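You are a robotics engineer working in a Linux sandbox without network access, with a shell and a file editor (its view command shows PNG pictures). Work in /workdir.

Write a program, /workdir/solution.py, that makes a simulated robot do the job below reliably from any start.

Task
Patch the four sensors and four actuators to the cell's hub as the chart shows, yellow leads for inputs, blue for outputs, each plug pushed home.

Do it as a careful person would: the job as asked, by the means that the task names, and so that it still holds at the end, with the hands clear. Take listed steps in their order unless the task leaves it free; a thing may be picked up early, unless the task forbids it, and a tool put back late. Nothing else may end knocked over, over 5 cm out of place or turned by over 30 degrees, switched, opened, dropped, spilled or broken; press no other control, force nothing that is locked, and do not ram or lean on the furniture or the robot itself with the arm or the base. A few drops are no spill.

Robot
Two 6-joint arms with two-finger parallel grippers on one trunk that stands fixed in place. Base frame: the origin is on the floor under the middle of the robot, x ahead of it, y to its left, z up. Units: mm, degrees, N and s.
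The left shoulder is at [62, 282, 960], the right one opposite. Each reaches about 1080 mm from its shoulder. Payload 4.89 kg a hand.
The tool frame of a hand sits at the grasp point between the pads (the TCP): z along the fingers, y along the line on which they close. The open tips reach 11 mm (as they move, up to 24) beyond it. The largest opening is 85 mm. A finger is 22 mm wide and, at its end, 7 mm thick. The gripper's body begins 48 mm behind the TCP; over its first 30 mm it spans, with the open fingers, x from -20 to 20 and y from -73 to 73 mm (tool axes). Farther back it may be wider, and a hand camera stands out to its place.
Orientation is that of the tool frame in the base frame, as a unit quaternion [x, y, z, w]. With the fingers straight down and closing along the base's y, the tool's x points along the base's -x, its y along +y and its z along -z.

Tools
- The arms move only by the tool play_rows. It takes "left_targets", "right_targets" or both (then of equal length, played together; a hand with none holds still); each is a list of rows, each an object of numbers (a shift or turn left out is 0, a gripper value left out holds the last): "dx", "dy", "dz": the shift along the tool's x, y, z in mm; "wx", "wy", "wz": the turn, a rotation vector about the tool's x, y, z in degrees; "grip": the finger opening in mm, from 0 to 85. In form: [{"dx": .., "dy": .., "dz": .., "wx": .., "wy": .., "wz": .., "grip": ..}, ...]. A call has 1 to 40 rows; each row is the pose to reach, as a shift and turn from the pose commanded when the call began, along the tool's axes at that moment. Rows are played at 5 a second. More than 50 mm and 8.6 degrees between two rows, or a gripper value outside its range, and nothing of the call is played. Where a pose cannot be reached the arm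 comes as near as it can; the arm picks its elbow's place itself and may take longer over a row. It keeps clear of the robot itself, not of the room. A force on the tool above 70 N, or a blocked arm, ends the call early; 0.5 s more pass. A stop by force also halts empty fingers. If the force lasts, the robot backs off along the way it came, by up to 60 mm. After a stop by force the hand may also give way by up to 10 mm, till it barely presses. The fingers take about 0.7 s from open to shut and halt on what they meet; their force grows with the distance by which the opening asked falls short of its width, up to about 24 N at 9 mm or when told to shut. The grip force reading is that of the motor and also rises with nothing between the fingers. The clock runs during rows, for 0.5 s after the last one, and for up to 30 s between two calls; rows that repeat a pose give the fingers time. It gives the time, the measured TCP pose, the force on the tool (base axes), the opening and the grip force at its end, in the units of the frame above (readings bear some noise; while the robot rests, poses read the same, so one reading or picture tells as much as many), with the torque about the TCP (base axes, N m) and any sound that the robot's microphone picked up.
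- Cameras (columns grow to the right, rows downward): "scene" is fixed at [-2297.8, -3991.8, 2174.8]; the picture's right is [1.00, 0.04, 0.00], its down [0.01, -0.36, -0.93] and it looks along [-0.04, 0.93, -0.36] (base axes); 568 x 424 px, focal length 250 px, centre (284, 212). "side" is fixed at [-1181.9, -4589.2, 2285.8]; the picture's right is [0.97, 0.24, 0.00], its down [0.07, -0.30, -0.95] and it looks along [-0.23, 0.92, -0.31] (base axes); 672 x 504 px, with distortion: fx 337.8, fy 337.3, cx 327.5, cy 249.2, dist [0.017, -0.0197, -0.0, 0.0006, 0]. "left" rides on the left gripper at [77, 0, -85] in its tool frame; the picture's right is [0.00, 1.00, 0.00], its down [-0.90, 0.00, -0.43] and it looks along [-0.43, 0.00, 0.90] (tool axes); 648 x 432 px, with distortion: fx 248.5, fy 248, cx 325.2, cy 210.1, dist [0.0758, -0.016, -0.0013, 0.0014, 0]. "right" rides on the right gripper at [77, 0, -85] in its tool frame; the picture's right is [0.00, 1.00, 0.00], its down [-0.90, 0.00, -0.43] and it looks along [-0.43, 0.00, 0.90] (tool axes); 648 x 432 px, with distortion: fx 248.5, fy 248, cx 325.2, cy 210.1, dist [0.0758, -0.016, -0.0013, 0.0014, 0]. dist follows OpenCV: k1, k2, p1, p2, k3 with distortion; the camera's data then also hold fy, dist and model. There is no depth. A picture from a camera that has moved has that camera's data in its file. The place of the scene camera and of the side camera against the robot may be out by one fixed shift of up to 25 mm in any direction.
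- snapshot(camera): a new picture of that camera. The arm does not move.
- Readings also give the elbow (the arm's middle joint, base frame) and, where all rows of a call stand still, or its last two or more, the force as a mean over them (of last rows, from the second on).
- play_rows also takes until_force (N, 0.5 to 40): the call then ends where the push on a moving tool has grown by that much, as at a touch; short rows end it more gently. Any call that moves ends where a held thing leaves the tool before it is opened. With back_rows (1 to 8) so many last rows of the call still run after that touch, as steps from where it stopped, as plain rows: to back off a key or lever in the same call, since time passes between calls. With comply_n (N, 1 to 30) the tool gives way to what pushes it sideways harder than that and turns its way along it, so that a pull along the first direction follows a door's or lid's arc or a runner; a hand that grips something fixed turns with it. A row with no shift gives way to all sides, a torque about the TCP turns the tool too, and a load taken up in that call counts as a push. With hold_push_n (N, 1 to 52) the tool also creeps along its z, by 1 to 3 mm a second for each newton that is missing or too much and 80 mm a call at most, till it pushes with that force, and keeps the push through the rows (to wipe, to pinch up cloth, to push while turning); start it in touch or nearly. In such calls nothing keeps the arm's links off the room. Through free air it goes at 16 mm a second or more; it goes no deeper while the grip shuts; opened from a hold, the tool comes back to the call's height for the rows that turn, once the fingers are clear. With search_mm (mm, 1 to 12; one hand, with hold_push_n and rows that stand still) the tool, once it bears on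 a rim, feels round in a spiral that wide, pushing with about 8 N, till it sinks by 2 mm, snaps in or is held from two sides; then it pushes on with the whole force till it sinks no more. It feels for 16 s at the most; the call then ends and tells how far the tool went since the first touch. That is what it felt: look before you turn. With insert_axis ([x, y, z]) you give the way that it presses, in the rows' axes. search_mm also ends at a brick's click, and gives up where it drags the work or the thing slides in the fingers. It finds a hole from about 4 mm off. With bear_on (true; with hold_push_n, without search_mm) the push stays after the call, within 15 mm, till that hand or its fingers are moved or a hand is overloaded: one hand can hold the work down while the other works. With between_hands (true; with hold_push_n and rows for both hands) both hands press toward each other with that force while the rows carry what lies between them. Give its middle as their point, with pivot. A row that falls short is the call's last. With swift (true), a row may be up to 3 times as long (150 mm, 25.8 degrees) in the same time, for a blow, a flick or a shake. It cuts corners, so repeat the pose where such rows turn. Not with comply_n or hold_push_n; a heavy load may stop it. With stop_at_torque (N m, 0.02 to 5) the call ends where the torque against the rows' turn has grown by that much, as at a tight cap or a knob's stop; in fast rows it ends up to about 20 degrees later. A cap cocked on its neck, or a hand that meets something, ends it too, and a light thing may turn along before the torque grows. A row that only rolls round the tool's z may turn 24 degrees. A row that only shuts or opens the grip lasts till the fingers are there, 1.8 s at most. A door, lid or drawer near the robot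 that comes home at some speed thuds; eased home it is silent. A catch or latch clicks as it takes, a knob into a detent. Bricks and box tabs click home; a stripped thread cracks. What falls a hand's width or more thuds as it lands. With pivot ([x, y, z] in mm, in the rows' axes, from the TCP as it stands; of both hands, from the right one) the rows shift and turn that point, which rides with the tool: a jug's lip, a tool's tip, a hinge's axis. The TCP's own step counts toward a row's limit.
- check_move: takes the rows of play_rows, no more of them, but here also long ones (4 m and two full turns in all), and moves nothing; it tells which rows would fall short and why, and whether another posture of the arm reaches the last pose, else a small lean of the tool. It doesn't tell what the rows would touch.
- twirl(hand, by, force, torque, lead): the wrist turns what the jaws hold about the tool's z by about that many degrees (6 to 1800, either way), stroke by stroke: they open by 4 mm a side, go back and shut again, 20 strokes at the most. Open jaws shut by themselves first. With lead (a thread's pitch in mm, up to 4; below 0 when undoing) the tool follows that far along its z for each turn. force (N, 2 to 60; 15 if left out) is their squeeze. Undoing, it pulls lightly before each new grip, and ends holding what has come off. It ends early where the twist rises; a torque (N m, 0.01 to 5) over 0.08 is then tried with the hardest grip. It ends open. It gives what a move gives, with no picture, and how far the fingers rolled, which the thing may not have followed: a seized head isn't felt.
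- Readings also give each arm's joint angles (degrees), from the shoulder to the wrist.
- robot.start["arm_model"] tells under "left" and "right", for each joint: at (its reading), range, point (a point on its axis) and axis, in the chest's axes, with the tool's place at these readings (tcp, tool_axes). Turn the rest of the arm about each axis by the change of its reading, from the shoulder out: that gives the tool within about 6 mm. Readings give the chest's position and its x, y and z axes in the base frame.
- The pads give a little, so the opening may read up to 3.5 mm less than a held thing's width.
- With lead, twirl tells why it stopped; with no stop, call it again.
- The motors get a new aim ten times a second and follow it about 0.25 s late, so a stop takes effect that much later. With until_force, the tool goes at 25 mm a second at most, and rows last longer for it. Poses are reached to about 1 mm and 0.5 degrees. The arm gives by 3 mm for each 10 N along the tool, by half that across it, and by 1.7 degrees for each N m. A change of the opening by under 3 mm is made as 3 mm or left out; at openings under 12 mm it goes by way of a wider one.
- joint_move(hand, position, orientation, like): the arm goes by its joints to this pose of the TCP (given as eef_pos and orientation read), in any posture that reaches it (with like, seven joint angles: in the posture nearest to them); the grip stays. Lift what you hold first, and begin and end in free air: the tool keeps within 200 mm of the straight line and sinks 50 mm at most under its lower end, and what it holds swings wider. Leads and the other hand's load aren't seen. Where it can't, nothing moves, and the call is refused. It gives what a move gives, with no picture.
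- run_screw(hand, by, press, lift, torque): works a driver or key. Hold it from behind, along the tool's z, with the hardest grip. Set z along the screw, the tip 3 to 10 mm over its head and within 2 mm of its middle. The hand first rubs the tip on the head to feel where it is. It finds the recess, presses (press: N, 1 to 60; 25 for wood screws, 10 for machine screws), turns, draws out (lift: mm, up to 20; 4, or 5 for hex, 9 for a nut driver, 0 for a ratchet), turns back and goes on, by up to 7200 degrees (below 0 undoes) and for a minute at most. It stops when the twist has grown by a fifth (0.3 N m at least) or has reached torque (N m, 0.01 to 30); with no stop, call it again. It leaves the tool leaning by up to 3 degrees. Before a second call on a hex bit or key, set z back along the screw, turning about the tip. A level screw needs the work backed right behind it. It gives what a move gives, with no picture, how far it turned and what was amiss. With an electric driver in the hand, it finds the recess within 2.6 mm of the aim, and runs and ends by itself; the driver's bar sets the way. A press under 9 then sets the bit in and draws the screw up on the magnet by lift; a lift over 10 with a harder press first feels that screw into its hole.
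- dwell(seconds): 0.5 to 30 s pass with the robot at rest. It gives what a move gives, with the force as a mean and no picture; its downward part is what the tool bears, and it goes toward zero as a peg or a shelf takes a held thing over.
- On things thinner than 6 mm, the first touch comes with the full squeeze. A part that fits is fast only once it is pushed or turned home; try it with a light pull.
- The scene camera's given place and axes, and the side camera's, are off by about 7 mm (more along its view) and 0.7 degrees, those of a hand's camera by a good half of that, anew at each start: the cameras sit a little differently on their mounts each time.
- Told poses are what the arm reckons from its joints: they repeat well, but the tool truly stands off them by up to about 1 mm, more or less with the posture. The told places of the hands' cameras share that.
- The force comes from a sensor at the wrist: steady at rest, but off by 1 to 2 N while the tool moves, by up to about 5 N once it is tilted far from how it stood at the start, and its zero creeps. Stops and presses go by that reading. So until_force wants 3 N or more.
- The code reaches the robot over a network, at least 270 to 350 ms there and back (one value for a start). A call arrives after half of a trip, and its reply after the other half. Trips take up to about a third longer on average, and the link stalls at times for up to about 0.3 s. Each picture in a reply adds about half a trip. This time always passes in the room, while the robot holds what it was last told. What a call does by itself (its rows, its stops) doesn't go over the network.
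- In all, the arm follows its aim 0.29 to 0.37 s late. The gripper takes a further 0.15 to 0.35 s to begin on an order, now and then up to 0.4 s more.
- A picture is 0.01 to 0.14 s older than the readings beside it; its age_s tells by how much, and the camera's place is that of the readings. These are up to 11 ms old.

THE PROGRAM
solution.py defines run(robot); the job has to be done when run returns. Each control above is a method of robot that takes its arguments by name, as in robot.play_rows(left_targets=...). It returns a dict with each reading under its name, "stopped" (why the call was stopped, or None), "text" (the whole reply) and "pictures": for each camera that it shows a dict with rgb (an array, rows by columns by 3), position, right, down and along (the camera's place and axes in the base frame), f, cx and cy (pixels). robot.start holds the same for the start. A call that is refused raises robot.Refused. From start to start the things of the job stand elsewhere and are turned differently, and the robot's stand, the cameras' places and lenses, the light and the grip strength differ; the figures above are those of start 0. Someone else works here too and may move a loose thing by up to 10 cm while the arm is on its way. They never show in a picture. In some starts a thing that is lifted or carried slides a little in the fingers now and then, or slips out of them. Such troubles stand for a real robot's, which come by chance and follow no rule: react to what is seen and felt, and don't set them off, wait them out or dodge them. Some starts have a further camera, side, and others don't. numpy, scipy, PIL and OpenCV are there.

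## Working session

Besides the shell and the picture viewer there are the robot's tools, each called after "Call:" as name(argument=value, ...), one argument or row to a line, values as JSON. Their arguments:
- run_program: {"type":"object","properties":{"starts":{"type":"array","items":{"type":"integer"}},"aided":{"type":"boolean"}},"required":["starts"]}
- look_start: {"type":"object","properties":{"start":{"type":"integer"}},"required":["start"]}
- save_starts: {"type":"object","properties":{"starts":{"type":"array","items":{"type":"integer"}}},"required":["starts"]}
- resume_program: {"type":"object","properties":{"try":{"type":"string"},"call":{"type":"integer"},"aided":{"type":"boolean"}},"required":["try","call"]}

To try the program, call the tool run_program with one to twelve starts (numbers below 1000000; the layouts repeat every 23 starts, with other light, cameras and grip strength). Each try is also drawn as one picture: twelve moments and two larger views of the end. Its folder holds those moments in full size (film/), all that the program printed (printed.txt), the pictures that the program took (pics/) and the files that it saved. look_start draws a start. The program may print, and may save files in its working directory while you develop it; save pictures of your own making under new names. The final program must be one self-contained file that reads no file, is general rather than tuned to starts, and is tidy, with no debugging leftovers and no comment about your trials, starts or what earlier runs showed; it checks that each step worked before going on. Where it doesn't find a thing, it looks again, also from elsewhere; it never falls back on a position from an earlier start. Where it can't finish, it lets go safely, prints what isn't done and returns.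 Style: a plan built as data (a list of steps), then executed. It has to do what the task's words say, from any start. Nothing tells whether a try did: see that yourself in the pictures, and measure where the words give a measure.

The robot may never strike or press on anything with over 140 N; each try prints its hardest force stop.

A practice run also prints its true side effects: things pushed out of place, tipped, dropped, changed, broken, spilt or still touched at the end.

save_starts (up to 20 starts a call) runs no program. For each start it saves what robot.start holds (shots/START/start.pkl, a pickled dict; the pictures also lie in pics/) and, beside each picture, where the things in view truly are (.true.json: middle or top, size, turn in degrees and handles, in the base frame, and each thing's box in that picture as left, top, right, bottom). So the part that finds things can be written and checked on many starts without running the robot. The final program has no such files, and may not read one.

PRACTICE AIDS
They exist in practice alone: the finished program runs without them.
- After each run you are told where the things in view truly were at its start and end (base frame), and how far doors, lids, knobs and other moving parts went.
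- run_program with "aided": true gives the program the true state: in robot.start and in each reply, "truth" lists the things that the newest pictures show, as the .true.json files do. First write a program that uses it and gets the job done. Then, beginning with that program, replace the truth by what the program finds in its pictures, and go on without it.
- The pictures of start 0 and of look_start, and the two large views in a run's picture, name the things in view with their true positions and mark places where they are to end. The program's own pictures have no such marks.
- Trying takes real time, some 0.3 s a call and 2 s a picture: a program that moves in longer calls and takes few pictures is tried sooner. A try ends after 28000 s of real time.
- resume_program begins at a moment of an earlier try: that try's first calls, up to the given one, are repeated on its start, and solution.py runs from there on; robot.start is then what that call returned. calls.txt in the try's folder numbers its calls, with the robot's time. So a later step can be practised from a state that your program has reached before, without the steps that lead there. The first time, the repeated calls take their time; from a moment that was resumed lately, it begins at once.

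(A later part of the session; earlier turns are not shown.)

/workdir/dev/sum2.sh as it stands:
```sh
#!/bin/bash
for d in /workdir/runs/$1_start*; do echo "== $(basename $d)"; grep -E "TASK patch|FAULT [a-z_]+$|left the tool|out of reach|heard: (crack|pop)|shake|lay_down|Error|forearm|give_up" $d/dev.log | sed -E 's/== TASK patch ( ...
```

Call:
run_program(
  starts=[112,113,114,115,116,117,118,119,120,121,122,123],
)

```text
start 112: the program ran to its end; ended at 1025 s after 483 calls; force stops 0; side effects: none; picture: runs/022_start112/film.png
truly, at the start (base frame, mm): yellow lead middle [791.0, 276.0, 743.0]; yellow plug middle [634.0, 276.0, 746.0], turned -89.0 degrees; yellow plug middle [947.0, 279.0, 746.0], turned -89.0 degrees; yellow lead middle [853.0, 299.0, 743.0]; yellow plug middle [696.0, 311.0, 746.0], turned -94.0 degrees; yellow plug middle [1009.0, 288.0, 746.0], turned -94.0 degrees; yellow lead middle [895.0, 405.0, 743.0]; yellow plug middle [752.0, 346.0, 746.0], turned -65.0 degrees; yellow plug middle [1047.0, 414.0, 746.0], turned -104.0 degrees; yellow lead middle [830.0, 416.0, 744.0]; yellow plug middle [694.0, 409.0, 746.0], turned -55.0 degrees; yellow plug middle [928.0, 314.0, 746.0], turned -154.0 degrees; blue lead middle [892.0, -207.0, 743.0]; blue plug middle [737.0, -185.0, 746.0], turned -100.0 degrees; blue plug middle [1046.0, -234.0, 746.0], turned -104.0 degrees; blue lead middle [774.0, -255.0, 745.0]
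truly, at the end (base frame, mm): yellow lead middle [882.0, 137.0, 820.0]; yellow plug middle [794.0, 164.0, 791.0], turned 163.0 degrees; yellow plug middle [906.0, 80.0, 791.0], turned 147.0 degrees; yellow lead middle [915.0, 123.0, 865.0]; yellow plug middle [924.0, 164.0, 791.0], turned 172.0 degrees; yellow plug middle [854.0, 80.0, 791.0], turned 149.0 degrees; yellow lead middle [826.0, 121.0, 862.0]; yellow plug middle [859.0, 164.0, 791.0], turned 172.0 degrees; yellow plug middle [750.0, 80.0, 791.0], turned 154.0 degrees; yellow lead middle [801.0, 138.0, 839.0]; yellow plug middle [729.0, 164.0, 791.0], turned 157.0 degrees; yellow plug middle [802.0, 80.0, 791.0], turned 147.0 degrees; blue lead middle [803.0, -6.0, 863.0]; blue plug middle [793.0, -44.0, 791.0], turned 9.0 degrees; blue plug middle [750.0, 40.0, 791.0], turned 24.0 degrees; blue lead middle [815.0, -15.0, 811.0]
truly, parts that move: brown spares box lid turns from 90 (shut) to 0 (open) degrees: 0 at the start, 0 to 0 on the way, 0 at the end; brown spares box lid flap turns from 90 (shut) to 0 (open) degrees: 0 at the start, 0 to 0 on the way, 0 at the end; brown spares box right lid wing turns from 90 (shut) to 0 (open) degrees: 0 at the start, 0 to 0 on the way, 0 at the end; brown spares box left lid wing turns from 90 (shut) to 0 (open) degrees: 0 at the start, 0 to 0 on the way, 0 at the end; brown spares box back wall turns from 90 (shut) to 0 (open) degrees: -0 at the start, -0 to -0 on the way, -0 at the end; brown spares box right back ear turns from 90 (shut) to 0 (open) degrees: 0 at the start, 0 to 0 on the way, 0 at the end; brown spares box left back ear turns from 90 (shut) to 0 (open) degrees: 0 at the start, 0 to 0 on the way, 0 at the end
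All eight leads are patched.
seated 16 t 1025.2 troubles 0

start 113: the program ran to its end; ended at 987 s after 488 calls; force stops 0; side effects: none; picture: runs/022_start113/film.png
truly, at the start (base frame, mm): yellow lead middle [808.0, 331.0, 743.0]; yellow plug middle [651.0, 332.0, 746.0], turned -90.0 degrees; yellow plug middle [964.0, 332.0, 746.0], turned -90.0 degrees; yellow lead middle [866.0, 417.0, 745.0]; yellow plug middle [715.0, 376.0, 746.0], turned -74.0 degrees; yellow plug middle [1021.0, 429.0, 746.0], turned -93.0 degrees; yellow lead middle [808.0, 407.0, 743.0]; yellow plug middle [653.0, 432.0, 746.0], turned -99.0 degrees; yellow plug middle [961.0, 372.0, 746.0], turned -108.0 degrees; yellow lead middle [871.0, 472.0, 743.0]; yellow plug middle [715.0, 476.0, 746.0], turned -91.0 degrees; yellow plug middle [1028.0, 469.0, 746.0], turned -91.0 degrees; blue lead middle [795.0, -91.0, 743.0]; blue plug middle [638.0, -78.0, 746.0], turned -95.0 degrees; blue plug middle [951.0, -107.0, 746.0], turned -95.0 degrees; blue lead middle [905.0, -134.0, 743.0]
truly, at the end (base frame, mm): yellow lead middle [917.0, 168.0, 860.0]; yellow plug middle [923.0, 214.0, 791.0], turned 166.0 degrees; yellow plug middle [854.0, 130.0, 791.0], turned 150.0 degrees; yellow lead middle [830.0, 164.0, 859.0]; yellow plug middle [859.0, 214.0, 791.0], turned -107.0 degrees; yellow plug middle [750.0, 130.0, 791.0], turned 62.0 degrees; yellow lead middle [804.0, 192.0, 834.0]; yellow plug middle [729.0, 214.0, 791.0], turned 173.0 degrees; yellow plug middle [802.0, 130.0, 791.0], turned 154.0 degrees; yellow lead middle [883.0, 187.0, 817.0]; yellow plug middle [794.0, 214.0, 791.0], turned 158.0 degrees; yellow plug middle [906.0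, 130.0, 791.0], turned 147.0 degrees; blue lead middle [924.0, 40.0, 812.0]; blue plug middle [859.0, 5.0, 792.0], turned 5.0 degrees; blue plug middle [906.0, 90.0, 791.0], turned 28.0 degrees; blue lead middle [819.0, 30.0, 833.0]
truly, parts that move: brown spares box lid flap turns from 90 (shut) to 0 (open) degrees: 0 at the start, 0 to 0 on the way, 0 at the end; brown spares box right lid wing turns from 90 (shut) to 0 (open) degrees: 0 at the start, 0 to 0 on the way, 0 at the end; brown spares box lid turns from 90 (shut) to 0 (open) degrees: 0 at the start, 0 to 0 on the way, 0 at the end; brown spares box left lid wing turns from 90 (shut) to 0 (open) degrees: 0 at the start, 0 to 0 on the way, 0 at the end; brown spares box right back ear turns from 90 (shut) to 0 (open) degrees: 0 at the start, 0 to 0 on the way, 0 at the end
All eight leads are patched.
seated 16 t 986.4 troubles 0

start 114: the program ran to its end; ended at 997 s after 482 calls; force stops 0; side effects: none; picture: runs/022_start114/film.png
truly, at the start (base frame, mm): yellow lead middle [785.0, 219.0, 743.0]; yellow plug middle [629.0, 207.0, 746.0], turned -85.0 degrees; yellow plug middle [941.0, 232.0, 746.0], turned -85.0 degrees; yellow lead middle [805.0, 271.0, 743.0]; yellow plug middle [648.0, 272.0, 746.0], turned -90.0 degrees; yellow plug middle [962.0, 273.0, 746.0], turned -90.0 degrees; yellow lead middle [835.0, 314.0, 743.0]; yellow plug middle [678.0, 308.0, 746.0], turned -88.0 degrees; yellow plug middle [991.0, 321.0, 746.0], turned -88.0 degrees; yellow lead middle [786.0, 366.0, 743.0]; yellow plug middle [630.0, 356.0, 746.0], turned -86.0 degrees; yellow plug middle [942.0, 377.0, 746.0], turned -86.0 degrees; blue lead middle [788.0, -197.0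, 743.0]; blue plug middle [632.0, -188.0, 746.0], turned -94.0 degrees; blue plug middle [945.0, -208.0, 746.0], turned -94.0 degrees; blue lead middle [788.0, -248.0, 743.0]
truly, at the end (base frame, mm): yellow lead middle [801.0, 88.0, 837.0]; yellow plug middle [729.0, 114.0, 791.0], turned 163.0 degrees; yellow plug middle [802.0, 30.0, 791.0], turned 151.0 degrees; yellow lead middle [878.0, 86.0, 810.0]; yellow plug middle [794.0, 114.0, 791.0], turned 172.0 degrees; yellow plug middle [906.0, 30.0, 791.0], turned 154.0 degrees; yellow lead middle [827.0, 68.0, 862.0]; yellow plug middle [859.0, 113.0, 791.0], turned 175.0 degrees; yellow plug middle [750.0, 30.0, 791.0], turned 152.0 degrees; yellow lead middle [916.0, 67.0, 860.0]; yellow plug middle [923.0, 114.0, 792.0], turned 166.0 degrees; yellow plug middle [854.0, 30.0, 791.0], turned 148.0 degrees; blue lead middle [821.0, -69.0, 816.0]; blue plug middle [729.0, -94.0, 791.0], turned 8.0 degrees; blue plug middle [854.0, -10.0, 791.0], turned 24.0 degrees; blue lead middle [922.0, -62.0, 838.0]
All eight leads are patched.
seated 16 t 996.4 troubles 0

start 115: the program ran to its end; ended at 998 s after 477 calls; force stops 0; side effects: none; picture: runs/022_start115/film.png
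truly, at the start (base frame, mm): yellow lead middle [809.0, 137.0, 743.0]; yellow plug middle [653.0, 137.0, 746.0], turned -89.0 degrees; yellow plug middle [966.0, 129.0, 746.0], turned -93.0 degrees; yellow lead middle [880.0, 202.0, 743.0]; yellow plug middle [723.0, 197.0, 746.0], turned -91.0 degrees; yellow plug middle [1036.0, 207.0, 746.0], turned -91.0 degrees; yellow lead middle [735.0, 188.0, 745.0]; yellow plug middle [641.0, 213.0, 747.0], turned -75.0 degrees; yellow plug middle [665.0, 150.0, 746.0], turned 78.0 degrees; yellow lead middle [802.0, 302.0, 743.0]; yellow plug middle [647.0, 327.0, 746.0], turned -99.0 degrees; yellow plug middle [957.0, 279.0, 746.0], turned -99.0 degrees; blue lead middle [799.0, -318.0, 743.0]; blue plug middle [643.0, -323.0, 746.0], turned -88.0 degrees; blue plug middle [956.0, -315.0, 746.0], turned -88.0 degrees; blue lead middle [793.0, -350.0, 743.0]
truly, at the end (base frame, mm): yellow lead middle [827.0, -40.0, 859.0]; yellow plug middle [859.0, 14.0, 791.0], turned 172.0 degrees; yellow plug middle [750.0, -70.0, 791.0], turned 137.0 degrees; yellow lead middle [917.0, -26.0, 863.0]; yellow plug middle [923.0, 14.0, 791.0], turned 174.0 degrees; yellow plug middle [854.0, -70.0, 791.0], turned 155.0 degrees; yellow lead middle [806.0, -11.0, 834.0]; yellow plug middle [729.0, 14.0, 791.0], turned -104.0 degrees; yellow plug middle [802.0, -70.0, 791.0], turned 64.0 degrees; yellow lead middle [881.0, -14.0, 820.0]; yellow plug middle [793.0, 13.0, 791.0], turned 162.0 degrees; yellow plug middle [906.0, -70.0, 791.0], turned 146.0 degrees; blue lead middle [821.0, -169.0, 814.0]; blue plug middle [729.0, -194.0, 791.0], turned -8.0 degrees; blue plug middle [854.0, -110.0, 791.0], turned 42.0 degrees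; blue lead middle [922.0, -161.0, 838.0]
truly, parts that move: brown spares box lid turns from 90 (shut) to 0 (open) degrees: 0 at the start, 0 to 0 on the way, 0 at the end; brown spares box lid flap turns from 90 (shut) to 0 (open) degrees: 0 at the start, 0 to 0 on the way, 0 at the end; brown spares box right lid wing turns from 90 (shut) to 0 (open) degrees: 0 at the start, 0 to 0 on the way, 0 at the end; brown spares box left lid wing turns from 90 (shut) to 0 (open) degrees: 0 at the start, 0 to 0 on the way, 0 at the end; brown spares box back wall turns from 90 (shut) to 0 (open) degrees: -0 at the start, -0 to -0 on the way, -0 at the end; brown spares box right back ear turns from 90 (shut) to 0 (open) degrees: 0 at the start, 0 to 0 on the way, 0 at the end; brown spares box left back ear turns from 90 (shut) to 0 (open) degrees: 0 at the start, 0 to 0 on the way, 0 at the end
All eight leads are patched.
seated 16 t 997.5 troubles 0

start 116: the program ran to its end; ended at 985 s after 484 calls; force stops 0; side effects: none; picture: runs/022_start116/film.png
truly, at the start (base frame, mm): yellow lead middle [815.0, 132.0, 743.0]; yellow plug middle [659.0, 123.0, 746.0], turned -86.0 degrees; yellow plug middle [972.0, 143.0, 746.0], turned -86.0 degrees; yellow lead middle [843.0, 173.0, 743.0]; yellow plug middle [687.0, 162.0, 746.0], turned -86.0 degrees; yellow plug middle [999.0, 186.0, 746.0], turned -86.0 degrees; yellow lead middle [791.0, 262.0, 744.0]; yellow plug middle [641.0, 216.0, 746.0], turned -73.0 degrees; yellow plug middle [940.0, 310.0, 747.0], turned -72.0 degrees; yellow lead middle [862.0, 296.0, 743.0]; yellow plug middle [713.0, 344.0, 746.0], turned -108.0 degrees; yellow plug middle [1011.0, 249.0, 746.0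], turned -108.0 degrees; blue lead middle [804.0, -303.0, 743.0]; blue plug middle [648.0, -307.0, 746.0], turned -89.0 degrees; blue plug middle [961.0, -300.0, 746.0], turned -89.0 degrees; blue lead middle [886.0, -460.0, 745.0]
truly, at the end (base frame, mm): yellow lead middle [916.0, -34.0, 860.0]; yellow plug middle [923.0, 14.0, 791.0], turned 164.0 degrees; yellow plug middle [854.0, -70.0, 791.0], turned 148.0 degrees; yellow lead middle [878.0, -14.0, 809.0]; yellow plug middle [793.0, 13.0, 791.0], turned 167.0 degrees; yellow plug middle [906.0, -70.0, 791.0], turned 151.0 degrees; yellow lead middle [829.0, -36.0, 859.0]; yellow plug middle [858.0, 14.0, 791.0], turned -110.0 degrees; yellow plug middle [750.0, -70.0, 791.0], turned 68.0 degrees; yellow lead middle [802.0, -13.0, 836.0]; yellow plug middle [729.0, 14.0, 791.0], turned 160.0 degrees; yellow plug middle [802.0, -70.0, 791.0], turned 151.0 degrees; blue lead middle [924.0, -160.0, 812.0]; blue plug middle [859.0, -194.0, 791.0], turned 9.0 degrees; blue plug middle [906.0, -110.0, 791.0], turned 26.0 degrees; blue lead middle [807.0, -143.0, 856.0]
truly, parts that move: brown spares box lid flap turns from 90 (shut) to 0 (open) degrees: 0 at the start, 0 to 0 on the way, 0 at the end; brown spares box right lid wing turns from 90 (shut) to 0 (open) degrees: 0 at the start, 0 to 0 on the way, 0 at the end
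All eight leads are patched.
seated 16 t 985.2 troubles 0

start 117: the program ran to its end; ended at 995 s after 482 calls; force stops 0; side effects: none; picture: runs/022_start117/film.png
truly, at the start (base frame, mm): yellow lead middle [825.0, 235.0, 743.0]; yellow plug middle [668.0, 236.0, 746.0], turned -90.0 degrees; yellow plug middle [982.0, 236.0, 746.0], turned -90.0 degrees; yellow lead middle [791.0, 275.0, 743.0]; yellow plug middle [634.0, 274.0, 746.0], turned -89.0 degrees; yellow plug middle [947.0, 278.0, 746.0], turned -89.0 degrees; yellow lead middle [835.0, 313.0, 743.0]; yellow plug middle [678.0, 317.0, 746.0], turned -91.0 degrees; yellow plug middle [992.0, 311.0, 746.0], turned -91.0 degrees; yellow lead middle [812.0, 399.0, 743.0]; yellow plug middle [661.0, 358.0, 746.0], turned -74.0 degrees; yellow plug middle [963.0, 442.0, 746.0], turned -74.0 degrees; blue lead middle [895.0, -198.0, 743.0]; blue plug middle [739.0, -215.0, 746.0], turned -84.0 degrees; blue plug middle [1049.0, -170.0, 746.0], turned -74.0 degrees; blue lead middle [825.0, -227.0, 743.0]
truly, at the end (base frame, mm): yellow lead middle [802.0, 87.0, 836.0]; yellow plug middle [729.0, 114.0, 791.0], turned 160.0 degrees; yellow plug middle [802.0, 30.0, 791.0], turned 147.0 degrees; yellow lead middle [914.0, 74.0, 866.0]; yellow plug middle [924.0, 114.0, 791.0], turned 173.0 degrees; yellow plug middle [854.0, 30.0, 791.0], turned 148.0 degrees; yellow lead middle [878.0, 86.0, 809.0]; yellow plug middle [794.0, 114.0, 791.0], turned 165.0 degrees; yellow plug middle [906.0, 30.0, 791.0], turned 153.0 degrees; yellow lead middle [826.0, 63.0, 861.0]; yellow plug middle [858.0, 114.0, 791.0], turned 162.0 degrees; yellow plug middle [750.0, 30.0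, 791.0], turned 147.0 degrees; blue lead middle [803.0, -57.0, 862.0]; blue plug middle [793.0, -95.0, 791.0], turned -11.0 degrees; blue plug middle [750.0, -10.0, 791.0], turned 47.0 degrees; blue lead middle [920.0, -63.0, 839.0]
truly, parts that move: brown spares box lid flap turns from 90 (shut) to 0 (open) degrees: 0 at the start, 0 to 0 on the way, 0 at the end; brown spares box right lid wing turns from 90 (shut) to 0 (open) degrees: 0 at the start, 0 to 0 on the way, 0 at the end; brown spares box lid turns from 90 (shut) to 0 (open) degrees: 0 at the start, 0 to 0 on the way, 0 at the end; brown spares box left lid wing turns from 90 (shut) to 0 (open) degrees: 0 at the start, 0 to 0 on the way, 0 at the end; brown spares box back wall turns from 90 (shut) to 0 (open) degrees: -0 at the start, -0 to -0 on the way, -0 at the end; brown spares box right back ear turns from 90 (shut) to 0 (open) degrees: 0 at the start, 0 to 0 on the way, 0 at the end; brown spares box left back ear turns from 90 (shut) to 0 (open) degrees: 0 at the start, 0 to 0 on the way, 0 at the end
All eight leads are patched.
seated 16 t 994.9 troubles 0

start 118: the program ran to its end; ended at 1016 s after 479 calls; force stops 0; side effects: none; picture: runs/022_start118/film.png
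truly, at the start (base frame, mm): yellow lead middle [811.0, 223.0, 743.0]; yellow plug middle [655.0, 231.0, 746.0], turned -92.0 degrees; yellow plug middle [968.0, 218.0, 746.0], turned -92.0 degrees; yellow lead middle [797.0, 262.0, 743.0]; yellow plug middle [641.0, 262.0, 746.0], turned -90.0 degrees; yellow plug middle [954.0, 263.0, 746.0], turned -90.0 degrees; yellow lead middle [882.0, 311.0, 743.0]; yellow plug middle [726.0, 297.0, 746.0], turned -84.0 degrees; yellow plug middle [1038.0, 328.0, 746.0], turned -84.0 degrees; yellow lead middle [817.0, 352.0, 743.0]; yellow plug middle [661.0, 370.0, 746.0], turned -96.0 degrees; yellow plug middle [973.0, 336.0, 746.0], turned -96.0 degrees; blue lead middle [789.0, -198.0, 743.0]; blue plug middle [633.0, -191.0, 746.0], turned -93.0 degrees; blue plug middle [946.0, -207.0, 746.0], turned -93.0 degrees; blue lead middle [816.0, -249.0, 743.0]
truly, at the end (base frame, mm): yellow lead middle [801.0, 86.0, 837.0]; yellow plug middle [728.0, 114.0, 791.0], turned 163.0 degrees; yellow plug middle [802.0, 29.0, 791.0], turned 147.0 degrees; yellow lead middle [878.0, 86.0, 809.0]; yellow plug middle [794.0, 114.0, 791.0], turned 172.0 degrees; yellow plug middle [906.0, 30.0, 791.0], turned 155.0 degrees; yellow lead middle [826.0, 70.0, 862.0]; yellow plug middle [859.0, 114.0, 791.0], turned 171.0 degrees; yellow plug middle [750.0, 30.0, 791.0], turned 155.0 degrees; yellow lead middle [917.0, 65.0, 860.0]; yellow plug middle [923.0, 114.0, 791.0], turned 163.0 degrees; yellow plug middle [854.0, 29.0, 791.0], turned 147.0 degrees; blue lead middle [924.0, -60.0, 812.0]; blue plug middle [859.0, -94.0, 791.0], turned 4.0 degrees; blue plug middle [906.0, -10.0, 791.0], turned 26.0 degrees; blue lead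 middle [883.0, -41.0, 858.0]
truly, parts that move: brown spares box lid flap turns from 90 (shut) to 0 (open) degrees: 0 at the start, 0 to 0 on the way, 0 at the end; brown spares box lid turns from 90 (shut) to 0 (open) degrees: 0 at the start, 0 to 0 on the way, 0 at the end; brown spares box right lid wing turns from 90 (shut) to 0 (open) degrees: 0 at the start, 0 to 0 on the way, 0 at the end; brown spares box left lid wing turns from 90 (shut) to 0 (open) degrees: 0 at the start, 0 to 0 on the way, 0 at the end; brown spares box right back ear turns from 90 (shut) to 0 (open) degrees: 0 at the start, 0 to 0 on the way, 0 at the end; brown spares box back wall turns from 90 (shut) to 0 (open) degrees: -0 at the start, -0 to -0 on the way, -0 at the end; brown spares box left back ear turns from 90 (shut) to 0 (open) degrees: 0 at the start, 0 to 0 on the way, 0 at the end
All eight leads are patched.
seated 16 t 1016.2 troubles 0

start 119: the program ran to its end; ended at 981 s after 475 calls; force stops 0; side effects: none; picture: runs/022_start119/film.png
truly, at the start (base frame, mm): yellow lead middle [794.0, 236.0, 743.0]; yellow plug middle [637.0, 240.0, 746.0], turned -91.0 degrees; yellow plug middle [951.0, 233.0, 746.0], turned -91.0 degrees; yellow lead middle [810.0, 278.0, 743.0]; yellow plug middle [653.0, 279.0, 746.0], turned -90.0 degrees; yellow plug middle [967.0, 279.0, 746.0], turned -90.0 degrees; yellow lead middle [784.0, 316.0, 743.0]; yellow plug middle [628.0, 323.0, 746.0], turned -92.0 degrees; yellow plug middle [941.0, 311.0, 746.0], turned -92.0 degrees; yellow lead middle [899.0, 396.0, 743.0]; yellow plug middle [743.0, 408.0, 746.0], turned -94.0 degrees; yellow plug middle [1056.0, 386.0, 746.0], turned -94.0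 degrees; blue lead middle [817.0, -220.0, 743.0]; blue plug middle [661.0, -220.0, 746.0], turned -90.0 degrees; blue plug middle [974.0, -221.0, 746.0], turned -90.0 degrees; blue lead middle [829.0, -262.0, 743.0]
truly, at the end (base frame, mm): yellow lead middle [827.0, 60.0, 859.0]; yellow plug middle [859.0, 114.0, 791.0], turned 160.0 degrees; yellow plug middle [750.0, 30.0, 791.0], turned 149.0 degrees; yellow lead middle [915.0, 74.0, 864.0]; yellow plug middle [924.0, 114.0, 791.0], turned 177.0 degrees; yellow plug middle [854.0, 30.0, 791.0], turned 151.0 degrees; yellow lead middle [804.0, 91.0, 834.0]; yellow plug middle [729.0, 114.0, 791.0], turned 170.0 degrees; yellow plug middle [802.0, 29.0, 791.0], turned 154.0 degrees; yellow lead middle [882.0, 87.0, 816.0]; yellow plug middle [794.0, 114.0, 791.0], turned 159.0 degrees; yellow plug middle [906.0, 30.0, 791.0], turned 149.0 degrees; blue lead middle [803.0, -57.0, 862.0]; blue plug middle [794.0, -94.0, 791.0], turned 9.0 degrees; blue plug middle [750.0, -10.0, 791.0], turned 26.0 degrees; blue lead middle [819.0, -70.0, 833.0]
truly, parts that move: brown spares box lid flap turns from 90 (shut) to 0 (open) degrees: 0 at the start, 0 to 0 on the way, 0 at the end; brown spares box lid turns from 90 (shut) to 0 (open) degrees: 0 at the start, 0 to 0 on the way, 0 at the end; brown spares box right lid wing turns from 90 (shut) to 0 (open) degrees: 0 at the start, 0 to 0 on the way, 0 at the end; brown spares box left lid wing turns from 90 (shut) to 0 (open) degrees: 0 at the start, 0 to 0 on the way, 0 at the end; brown spares box back wall turns from 90 (shut) to 0 (open) degrees: -0 at the start, -0 to -0 on the way, -0 at the end; brown spares box right back ear turns from 90 (shut) to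 0 (open) degrees: 0 at the start, 0 to 0 on the way, 0 at the end; brown spares box left back ear turns from 90 (shut) to 0 (open) degrees: 0 at the start, 0 to 0 on the way, 0 at the end
All eight leads are patched.
seated 16 t 980.8 troubles 0

start 120: the program ran to its end; ended at 1000 s after 481 calls; force stops 0; side effects: none; picture: runs/022_start120/film.png
truly, at the start (base frame, mm): yellow lead middle [856.0, 128.0, 743.0]; yellow plug middle [699.0, 120.0, 746.0], turned -87.0 degrees; yellow plug middle [1012.0, 137.0, 746.0], turned -87.0 degrees; yellow lead middle [873.0, 193.0, 743.0]; yellow plug middle [717.0, 180.0, 746.0], turned -85.0 degrees; yellow plug middle [1029.0, 208.0, 746.0], turned -85.0 degrees; yellow lead middle [810.0, 218.0, 743.0]; yellow plug middle [653.0, 219.0, 746.0], turned -90.0 degrees; yellow plug middle [967.0, 219.0, 746.0], turned -90.0 degrees; yellow lead middle [927.0, 285.0, 743.0]; yellow plug middle [771.0, 305.0, 746.0], turned -97.0 degrees; yellow plug middle [1083.0, 268.0, 746.0], turned -97.0 degrees; blue lead middle [807.0, -322.0, 743.0]; blue plug middle [650.0, -318.0, 746.0], turned -92.0 degrees; blue plug middle [963.0, -328.0, 746.0], turned -92.0 degrees; blue lead middle [893.0, -409.0, 743.0]
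truly, at the end (base frame, mm): yellow lead middle [827.0, -39.0, 860.0]; yellow plug middle [859.0, 14.0, 791.0], turned 172.0 degrees; yellow plug middle [750.0, -70.0, 791.0], turned 137.0 degrees; yellow lead middle [804.0, -7.0, 833.0]; yellow plug middle [729.0, 14.0, 791.0], turned 173.0 degrees; yellow plug middle [802.0, -70.0, 791.0], turned 153.0 degrees; yellow lead middle [877.0, -14.0, 808.0]; yellow plug middle [794.0, 14.0, 791.0], turned 173.0 degrees; yellow plug middle [906.0, -70.0, 791.0], turned 154.0 degrees; yellow lead middle [915.0, -34.0, 861.0]; yellow plug middle [923.0, 14.0, 792.0], turned 163.0 degrees; yellow plug middle [854.0, -70.0, 791.0], turned 147.0 degrees; blue lead middle [924.0, -160.0, 813.0]; blue plug middle [859.0, -194.0, 791.0], turned 9.0 degrees; blue plug middle [906.0, -110.0, 791.0], turned 28.0 degrees; blue lead middle [804.0, -147.0, 857.0]
truly, parts that move: brown spares box lid flap turns from 90 (shut) to 0 (open) degrees: 0 at the start, 0 to 0 on the way, 0 at the end; brown spares box lid turns from 90 (shut) to 0 (open) degrees: 0 at the start, 0 to 0 on the way, 0 at the end; brown spares box right lid wing turns from 90 (shut) to 0 (open) degrees: 0 at the start, 0 to 0 on the way, 0 at the end; brown spares box left lid wing turns from 90 (shut) to 0 (open) degrees: 0 at the start, 0 to 0 on the way, 0 at the end; brown spares box back wall turns from 90 (shut) to 0 (open) degrees: -0 at the start, -0 to -0 on the way, -0 at the end; brown spares box right back ear turns from 90 (shut) to 0 (open) degrees: 0 at the start, 0 to 0 on the way, 0 at the end; brown spares box left back ear turns from 90 (shut) to 0 (open) degrees: 0 at the start, 0 to 0 on the way, 0 at the end
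All eight leads are patched.
seated 16 t 999.7 troubles 0

start 121: the program ran to its end; ended at 1015 s after 491 calls; force stops 0; side effects: none; picture: runs/022_start121/film.png
truly, at the start (base frame, mm): yellow lead middle [906.0, 292.0, 744.0]; yellow plug middle [751.0, 313.0, 746.0], turned -96.0 degrees; yellow plug middle [1062.0, 274.0, 746.0], turned -95.0 degrees; yellow lead middle [823.0, 287.0, 743.0]; yellow plug middle [668.0, 265.0, 746.0], turned -85.0 degrees; yellow plug middle [978.0, 310.0, 746.0], turned -86.0 degrees; yellow lead middle [798.0, 349.0, 743.0]; yellow plug middle [641.0, 343.0, 746.0], turned -88.0 degrees; yellow plug middle [954.0, 356.0, 746.0], turned -88.0 degrees; yellow lead middle [844.0, 402.0, 743.0]; yellow plug middle [688.0, 411.0, 746.0], turned -93.0 degrees; yellow plug middle [1001.0, 396.0, 746.0], turned -93.0 degrees; blue lead middle [813.0, -155.0, 743.0]; blue plug middle [656.0, -159.0, 746.0], turned -89.0 degrees; blue plug middle [970.0, -153.0, 746.0], turned -89.0 degrees; blue lead middle [820.0, -202.0, 743.0]
truly, at the end (base frame, mm): yellow lead middle [801.0, 138.0, 838.0]; yellow plug middle [728.0, 164.0, 791.0], turned 162.0 degrees; yellow plug middle [802.0, 80.0, 791.0], turned 149.0 degrees; yellow lead middle [827.0, 117.0, 862.0]; yellow plug middle [858.0, 164.0, 791.0], turned 165.0 degrees; yellow plug middle [750.0, 80.0, 791.0], turned 149.0 degrees; yellow lead middle [917.0, 122.0, 864.0]; yellow plug middle [924.0, 164.0, 791.0], turned 168.0 degrees; yellow plug middle [854.0, 80.0, 791.0], turned 151.0 degrees; yellow lead middle [882.0, 137.0, 818.0]; yellow plug middle [794.0, 164.0, 791.0], turned 160.0 degrees; yellow plug middle [906.0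, 80.0, 791.0], turned 149.0 degrees; blue lead middle [819.0, -17.0, 811.0]; blue plug middle [729.0, -44.0, 791.0], turned 6.0 degrees; blue plug middle [854.0, 40.0, 791.0], turned 23.0 degrees; blue lead middle [882.0, 9.0, 859.0]
truly, parts that move: brown spares box lid flap turns from 90 (shut) to 0 (open) degrees: 0 at the start, 0 to 0 on the way, 0 at the end; brown spares box lid turns from 90 (shut) to 0 (open) degrees: 0 at the start, 0 to 0 on the way, 0 at the end; brown spares box right lid wing turns from 90 (shut) to 0 (open) degrees: 0 at the start, 0 to 0 on the way, 0 at the end; brown spares box left lid wing turns from 90 (shut) to 0 (open) degrees: 0 at the start, 0 to 0 on the way, 0 at the end; brown spares box back wall turns from 90 (shut) to 0 (open) degrees: -0 at the start, -0 to -0 on the way, -0 at the end; brown spares box right back ear turns from 90 (shut) to 0 (open) degrees: 0 at the start, 0 to 0 on the way, 0 at the end; brown spares box left back ear turns from 90 (shut) to 0 (open) degrees: 0 at the start, 0 to 0 on the way, 0 at the end
All eight leads are patched.
seated 16 t 1014.5 troubles 0

start 122: the program ran to its end; ended at 970 s after 482 calls; force stops 0; side effects: none; picture: runs/022_start122/film.png
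truly, at the start (base frame, mm): yellow lead middle [809.0, 179.0, 743.0]; yellow plug middle [652.0, 180.0, 746.0], turned -90.0 degrees; yellow plug middle [966.0, 179.0, 746.0], turned -90.0 degrees; yellow lead middle [810.0, 228.0, 743.0]; yellow plug middle [653.0, 229.0, 746.0], turned -90.0 degrees; yellow plug middle [967.0, 229.0, 746.0], turned -90.0 degrees; yellow lead middle [793.0, 264.0, 743.0]; yellow plug middle [636.0, 261.0, 746.0], turned -89.0 degrees; yellow plug middle [949.0, 269.0, 746.0], turned -89.0 degrees; yellow lead middle [799.0, 317.0, 743.0]; yellow plug middle [643.0, 306.0, 746.0], turned -85.0 degrees; yellow plug middle [955.0, 331.0, 746.0], turned -85.0 degrees; blue lead middle [894.0, -301.0, 743.0]; blue plug middle [739.0, -275.0, 746.0], turned -100.0 degrees; blue plug middle [1048.0, -329.0, 746.0], turned -100.0 degrees; blue lead middle [785.0, -314.0, 743.0]
truly, at the end (base frame, mm): yellow lead middle [801.0, 38.0, 837.0]; yellow plug middle [729.0, 64.0, 791.0], turned 160.0 degrees; yellow plug middle [802.0, -20.0, 791.0], turned 150.0 degrees; yellow lead middle [916.0, 23.0, 864.0]; yellow plug middle [924.0, 64.0, 791.0], turned 177.0 degrees; yellow plug middle [854.0, -20.0, 791.0], turned 151.0 degrees; yellow lead middle [878.0, 35.0, 809.0]; yellow plug middle [794.0, 64.0, 791.0], turned 171.0 degrees; yellow plug middle [906.0, -20.0, 791.0], turned 153.0 degrees; yellow lead middle [827.0, 11.0, 859.0]; yellow plug middle [859.0, 63.0, 791.0], turned 158.0 degrees; yellow plug middle [750.0, -20.0, 791.0], turned 150.0 degrees; blue lead middle [804.0, -108.0, 861.0]; blue plug middle [793.0, -144.0, 791.0], turned 9.0 degrees; blue plug middle [750.0, -60.0, 791.0], turned 25.0 degrees; blue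 lead middle [819.0, -121.0, 833.0]
truly, parts that move: brown spares box lid flap turns from 90 (shut) to 0 (open) degrees: 0 at the start, 0 to 0 on the way, 0 at the end; brown spares box lid turns from 90 (shut) to 0 (open) degrees: 0 at the start, 0 to 0 on the way, 0 at the end; brown spares box right lid wing turns from 90 (shut) to 0 (open) degrees: 0 at the start, 0 to 0 on the way, 0 at the end; brown spares box left lid wing turns from 90 (shut) to 0 (open) degrees: 0 at the start, 0 to 0 on the way, 0 at the end; brown spares box back wall turns from 90 (shut) to 0 (open) degrees: -0 at the start, -0 to -0 on the way, -0 at the end; brown spares box right back ear turns from 90 (shut) to 0 (open) degrees: 0 at the start, 0 to 0 on the way, 0 at the end; brown spares box left back ear turns from 90 (shut) to 0 (open) degrees: 0 at the start, 0 to 0 on the way, 0 at the end
All eight leads are patched.
seated 16 t 969.9 troubles 0

start 123: the program ran to its end; ended at 993 s after 484 calls; force stops 0; side effects: none; picture: runs/022_start123/film.png
truly, at the start (base frame, mm): yellow lead middle [856.0, 213.0, 743.0]; yellow plug middle [702.0, 236.0, 746.0], turned -99.0 degrees; yellow plug middle [1011.0, 188.0, 746.0], turned -104.0 degrees; yellow lead middle [793.0, 259.0, 743.0]; yellow plug middle [637.0, 263.0, 746.0], turned -91.0 degrees; yellow plug middle [950.0, 257.0, 746.0], turned -91.0 degrees; yellow lead middle [811.0, 356.0, 745.0]; yellow plug middle [664.0, 409.0, 746.0], turned -107.0 degrees; yellow plug middle [959.0, 305.0, 746.0], turned -110.0 degrees; yellow lead middle [827.0, 384.0, 743.0]; yellow plug middle [675.0, 349.0, 746.0], turned -82.0 degrees; yellow plug middle [978.0, 427.0, 746.0],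 turned -77.0 degrees; blue lead middle [812.0, -209.0, 743.0]; blue plug middle [655.0, -210.0, 746.0], turned -90.0 degrees; blue plug middle [969.0, -209.0, 746.0], turned -90.0 degrees; blue lead middle [812.0, -286.0, 744.0]
truly, at the end (base frame, mm): yellow lead middle [825.0, 63.0, 860.0]; yellow plug middle [858.0, 114.0, 791.0], turned 165.0 degrees; yellow plug middle [750.0, 29.0, 791.0], turned 147.0 degrees; yellow lead middle [878.0, 86.0, 810.0]; yellow plug middle [794.0, 114.0, 791.0], turned 175.0 degrees; yellow plug middle [906.0, 29.0, 791.0], turned 152.0 degrees; yellow lead middle [800.0, 87.0, 838.0]; yellow plug middle [728.0, 115.0, 792.0], turned 19.0 degrees; yellow plug middle [802.0, 30.0, 791.0], turned -78.0 degrees; yellow lead middle [918.0, 67.0, 859.0]; yellow plug middle [923.0, 114.0, 791.0], turned 161.0 degrees; yellow plug middle [854.0, 30.0, 791.0], turned 151.0 degrees; blue lead middle [924.0, -61.0, 813.0]; blue plug middle [859.0, -94.0, 791.0], turned 8.0 degrees; blue plug middle [906.0, -10.0, 791.0], turned 28.0 degrees; blue lead middle [881.0, -43.0, 861.0]
All eight leads are patched.
seated 16 t 992.6 troubles 0
```

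```bash
cd /workdir/dev; ls ../runs/022_start112 ../runs/022_start112/film | head -40; ./sum2.sh 022 | grep -v "True" | head -40; python3 - <<'E'
import re,glob,numpy as np,collections
Z=collections.defaultdict(list);C=collections.Counter()
for f in sorted(glob.glob('/workdir/runs/022_*/dev.log')):
    seq=[]
    for l in open(f):
        m=re.search(r'PRESS (\w+) ([\d.]+) (rock)? ?(True|False) \[(.*?)\]',l)
        if m:
            v=np.array(m[5].split(),float); k=(m[2],m[3],m[4]); Z[k].append(v); seq.append(m[2]+(m[3] or '')+m[4][0])
            if m[2]=='1': C[' '.join(seq)]+=1; seq=[]
for k,v in Z.items(): print(k,len(v)); print(np.percentile(v,[0,5,50,95,100],axis=0).T.round(1))
print(C)
E
grep -h "read_chart" ../runs/022_*/dev.log | sed -E 's/^\[[0-9 ]*\]//' | sort | uniq -c
```

```text
../runs/022_start112:
calls.txt
dev.log
film
film.png
log.pkl
pics
printed.txt
solution.py

../runs/022_start112/film:
00_0s.png
01_41s.png
02_88s.png
03_127s.png
04_182s.png
05_254s.png
06_318s.png
07_447s.png
08_617s.png
09_770s.png
10_903s.png
11_1025s.png
== 022_start112
== 022_start113
== 022_start114
== 022_start115
== 022_start116
== 022_start117
== 022_start118
== 022_start119
== 022_start120
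== 022_start121
== 022_start122
== 022_start123
('8', None, 'False') 200
[[-3.2 -1.3 -0.2  1.3  3.5]
 [-1.4 -0.8  0.   0.9  3.2]
 [ 3.7  4.2  5.4  7.   9.8]]
('24.0', None, 'True') 192
[[-3.4 -1.9 -0.5  1.2  1.7]
 [-1.4 -1.   0.   1.   1.9]
 [-3.  -1.7 -1.  -0.3  0.2]]
('1', None, 'False') 193
[[-1.9 -1.4  0.3  1.7  2.5]
 [-1.6 -0.8  0.   0.9  1.9]
 [-2.6 -1.4 -0.6  0.   7.9]]
('24.0', None, 'False') 1
[[-0.5 -0.5 -0.5 -0.5 -0.5]
 [ 1.5  1.5  1.5  1.5  1.5]
 [ 7.5  7.5  7.5  7.5  7.5]]
('24.0', 'rock', 'False') 1
[[-0.1 -0.1 -0.1 -0.1 -0.1]
 [ 1.1  1.1  1.1  1.1  1.1]
 [ 7.4  7.4  7.4  7.4  7.4]]
Counter({'8F 24.0T 1F': 190, '8F 8F 8F 8F 8F 24.0T 1F': 1, '8F 24.0F 24.0rockF 1F': 1, '8F 8F 8F 8F 24.0T 1F': 1})
     24     read_chart {'IN 2': 'LIGHT BARRIER', 'IN 4': 'PROXIMITY', 'IN 1': 'DOOR SWITCH', 'IN 3': 'PRESSURE', 'OUT 3': 'BEACON', 'OUT 1': 'BUZZER', 'OUT 4': 'GRIPPER VALVE', 'OUT 2': 'BELT MOTOR'}
```

```bash
cd /workdir/dev; grep -n -B6 -A14 "PRESS.*rock" ../runs/022_*/dev.log | cut -c1-260 | sed -E 's/^..\/runs\/022_//' | head -40; python3 -c "
from PIL import Image
im=Image.open('/workdir/runs/022_start112/film.png'); print(im.size)
im=Image.open('/workdir/runs/022_start112/film/11_1025s.png'); print(im.size)"; ls ../runs/022_start112/pics | tail -8
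```

```text
start116/dev.log-263-[407 816] push_home (left,Pose[852.8  23.4 811.1]r-65)
start116/dev.log-264-[409 821]     play_rows ['hold_push_n', 'insert_axis', 'comply_n'] None head pan, tilt: [-4.4, 43.4] ('left', [852.7, 24.1, 818.9], [-0.8, -0.8, 7.0], 12.8)
start116/dev.log-265-[409 821]    PRESS left 8  False [-0.1  0.7  7.8] [ 0.1 -0.4  0.3]
start116/dev.log-266-[410 824]     play_rows ['hold_push_n', 'insert_axis', 'comply_n'] None head pan, tilt: [-4.4, 43.4] ('left', [852.3, 24.9, 818.6], [-0.4, 0.2, 24.7], 12.8)
start116/dev.log-267-[410 824]    PRESS left 24.0  False [-0.5  1.5  7.5] [ 0.2 -1.7  0.6]
start116/dev.log-268-[411 828]     play_rows ['hold_push_n', 'insert_axis', 'pivot'] None head pan, tilt: [-4.4, 43.4] ('left', [852.7, 24.5, 818.5], [-1.8, 0.3, 24.8], 12.8)
start116/dev.log:269:[411 828]    PRESS left 24.0 rock False [-0.1  1.1  7.4] [ 0.4 -1.4  0.4]
start116/dev.log-270-[412 831]     play_rows ['hold_push_n', 'insert_axis', 'comply_n'] None head pan, tilt: [-4.4, 43.4] ('left', [852.7, 23.9, 819.0], [-1.6, 0.1, 0.6], 12.8)
start116/dev.log-271-[412 831]    PRESS left 1  False [-0.1  0.5  7.9] [0.5 0.5 0.3]
start116/dev.log-272-[412 831]   -> push_home False
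start116/dev.log-273-[414 832]    body_end -0.50
start116/dev.log-274-[414 832]    ready left True 12.8 []
start116/dev.log-275-[414 832] push_home (left,Pose[852.8  23.4 810.6]r-65)
start116/dev.log-276-[416 837]     play_rows ['hold_push_n', 'insert_axis', 'comply_n'] None head pan, tilt: [-4.4, 43.4] ('left', [853.4, 23.1, 815.1], [-3.4, 0.1, 7.9], 12.8)
start116/dev.log-277-[416 837]    PRESS left 8  False [ 0.6 -0.3  4.5] [-0.9 -1.6  0.2]
start116/dev.log-278-[417 841]     play_rows ['hold_push_n', 'insert_axis', 'comply_n'] None head pan, tilt: [-4.4, 43.4] | heard: snap ('left', [853.1, 23.2, 809.0], [-1.6, -1.0, 22.5], 12.8)
start116/dev.log-279-[417 841]    PRESS left 24.0  True [ 0.3 -0.2 -1.6] [-1.7 -2.5  0.3]
start116/dev.log-280-[418 844]     play_rows ['hold_push_n', 'insert_axis', 'comply_n'] None head pan, tilt: [-4.4, 43.4] ('left', [853.9, 21.8, 809.5], [-1.2, -1.4, 0.8], 12.8)
start116/dev.log-281-[418 844]    PRESS left 1  False [ 1.1 -1.6 -1.1] [-1.5 -0.3  0.1]
start116/dev.log-282-[418 844]   -> push_home True
start116/dev.log-283-[421 852] == TASK patch PROXIMITY to IN 4 True 
(1280, 1000)
(640, 400)
531_right.json
531_right.png
533_right.json
533_right.png
535_right.json
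535_right.png
537_right.json
537_right.png
```

View /workdir/runs/022_start112/film.png

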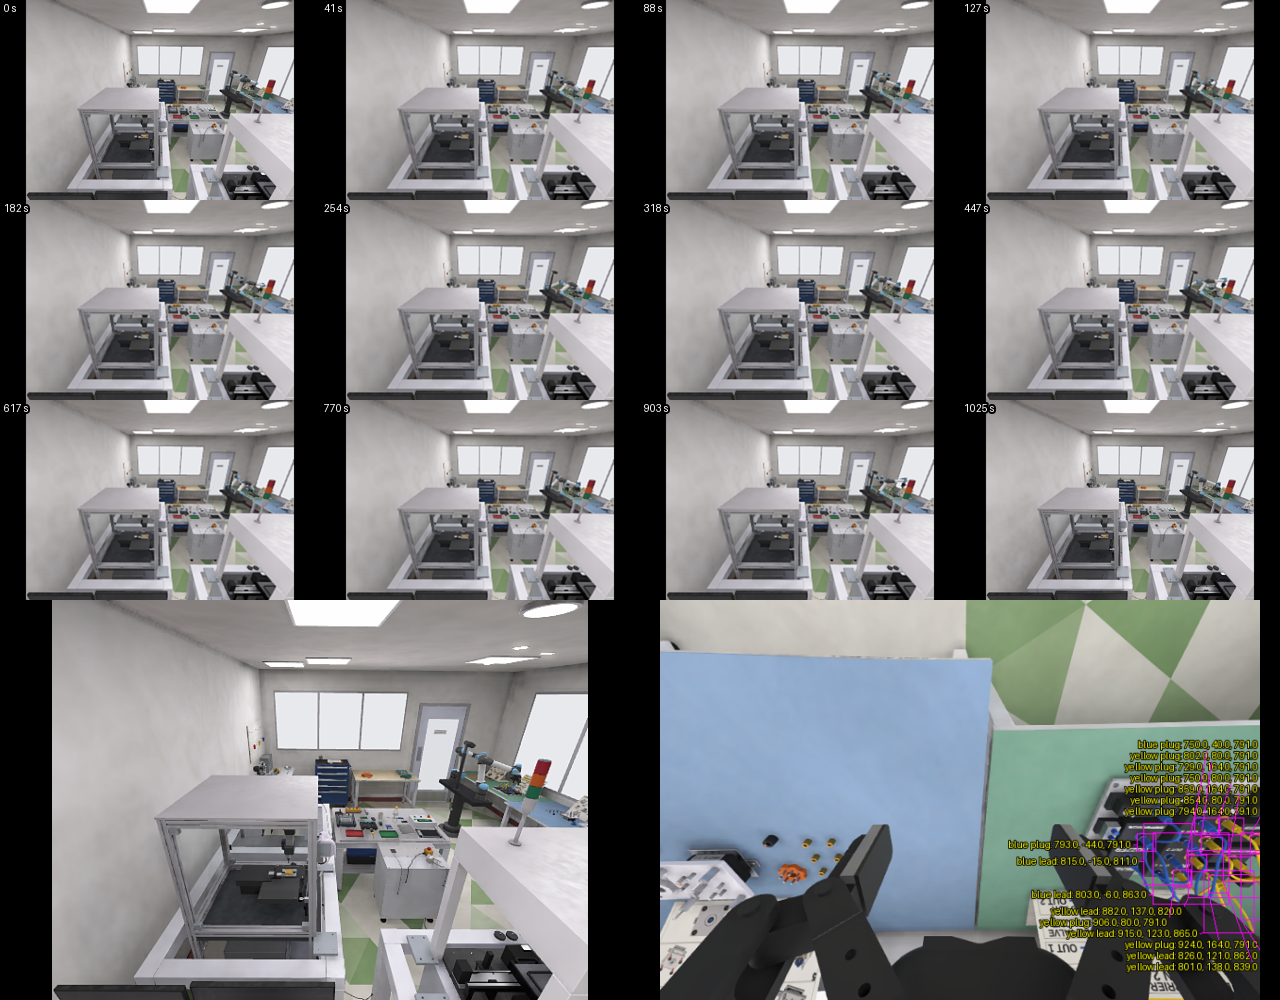

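```bash
cd /workdir/dev; cat > endview.py <<'E'
import sys,glob,cv2,numpy as np,os
ims=[]
for d in sorted(glob.glob(f'/workdir/runs/{sys.argv[1]}_start*')):
    side=sys.argv[2]
    lines=[l for l in open(d+'/calls.txt')]
    fs=sorted(glob.glob(d+f'/pics/*_{side}.png'),key=lambda f:int(os.path.basename(f).split('_')[0]))
    im=cv2.imread(fs[-1])[::-1,::-1]
    h,w=im.shape[:2]
    im=cv2.resize(im[h//2-130:h//2+110,w//2-170:w//2+170].copy(),None,fx=1.25,fy=1.25,interpolation=cv2.INTER_CUBIC)
    cv2.putText(im,d[-8:],(4,14),0,.5,(0,0,255),1); ims.append(im)
while len(ims)%3: ims.append(ims[0]*0)
cv2.imwrite('/workdir/view/v.png',np.vstack([np.hstack(ims[i:i+3]) for i in range(0,len(ims),3)]))
E
python3 endview.py 022 right; tail -3 ../runs/022_start112/calls.txt
```

```text
481 1021.0 s play_rows
482 1021.5 s snapshot
483 1025.2 s play_rows
```

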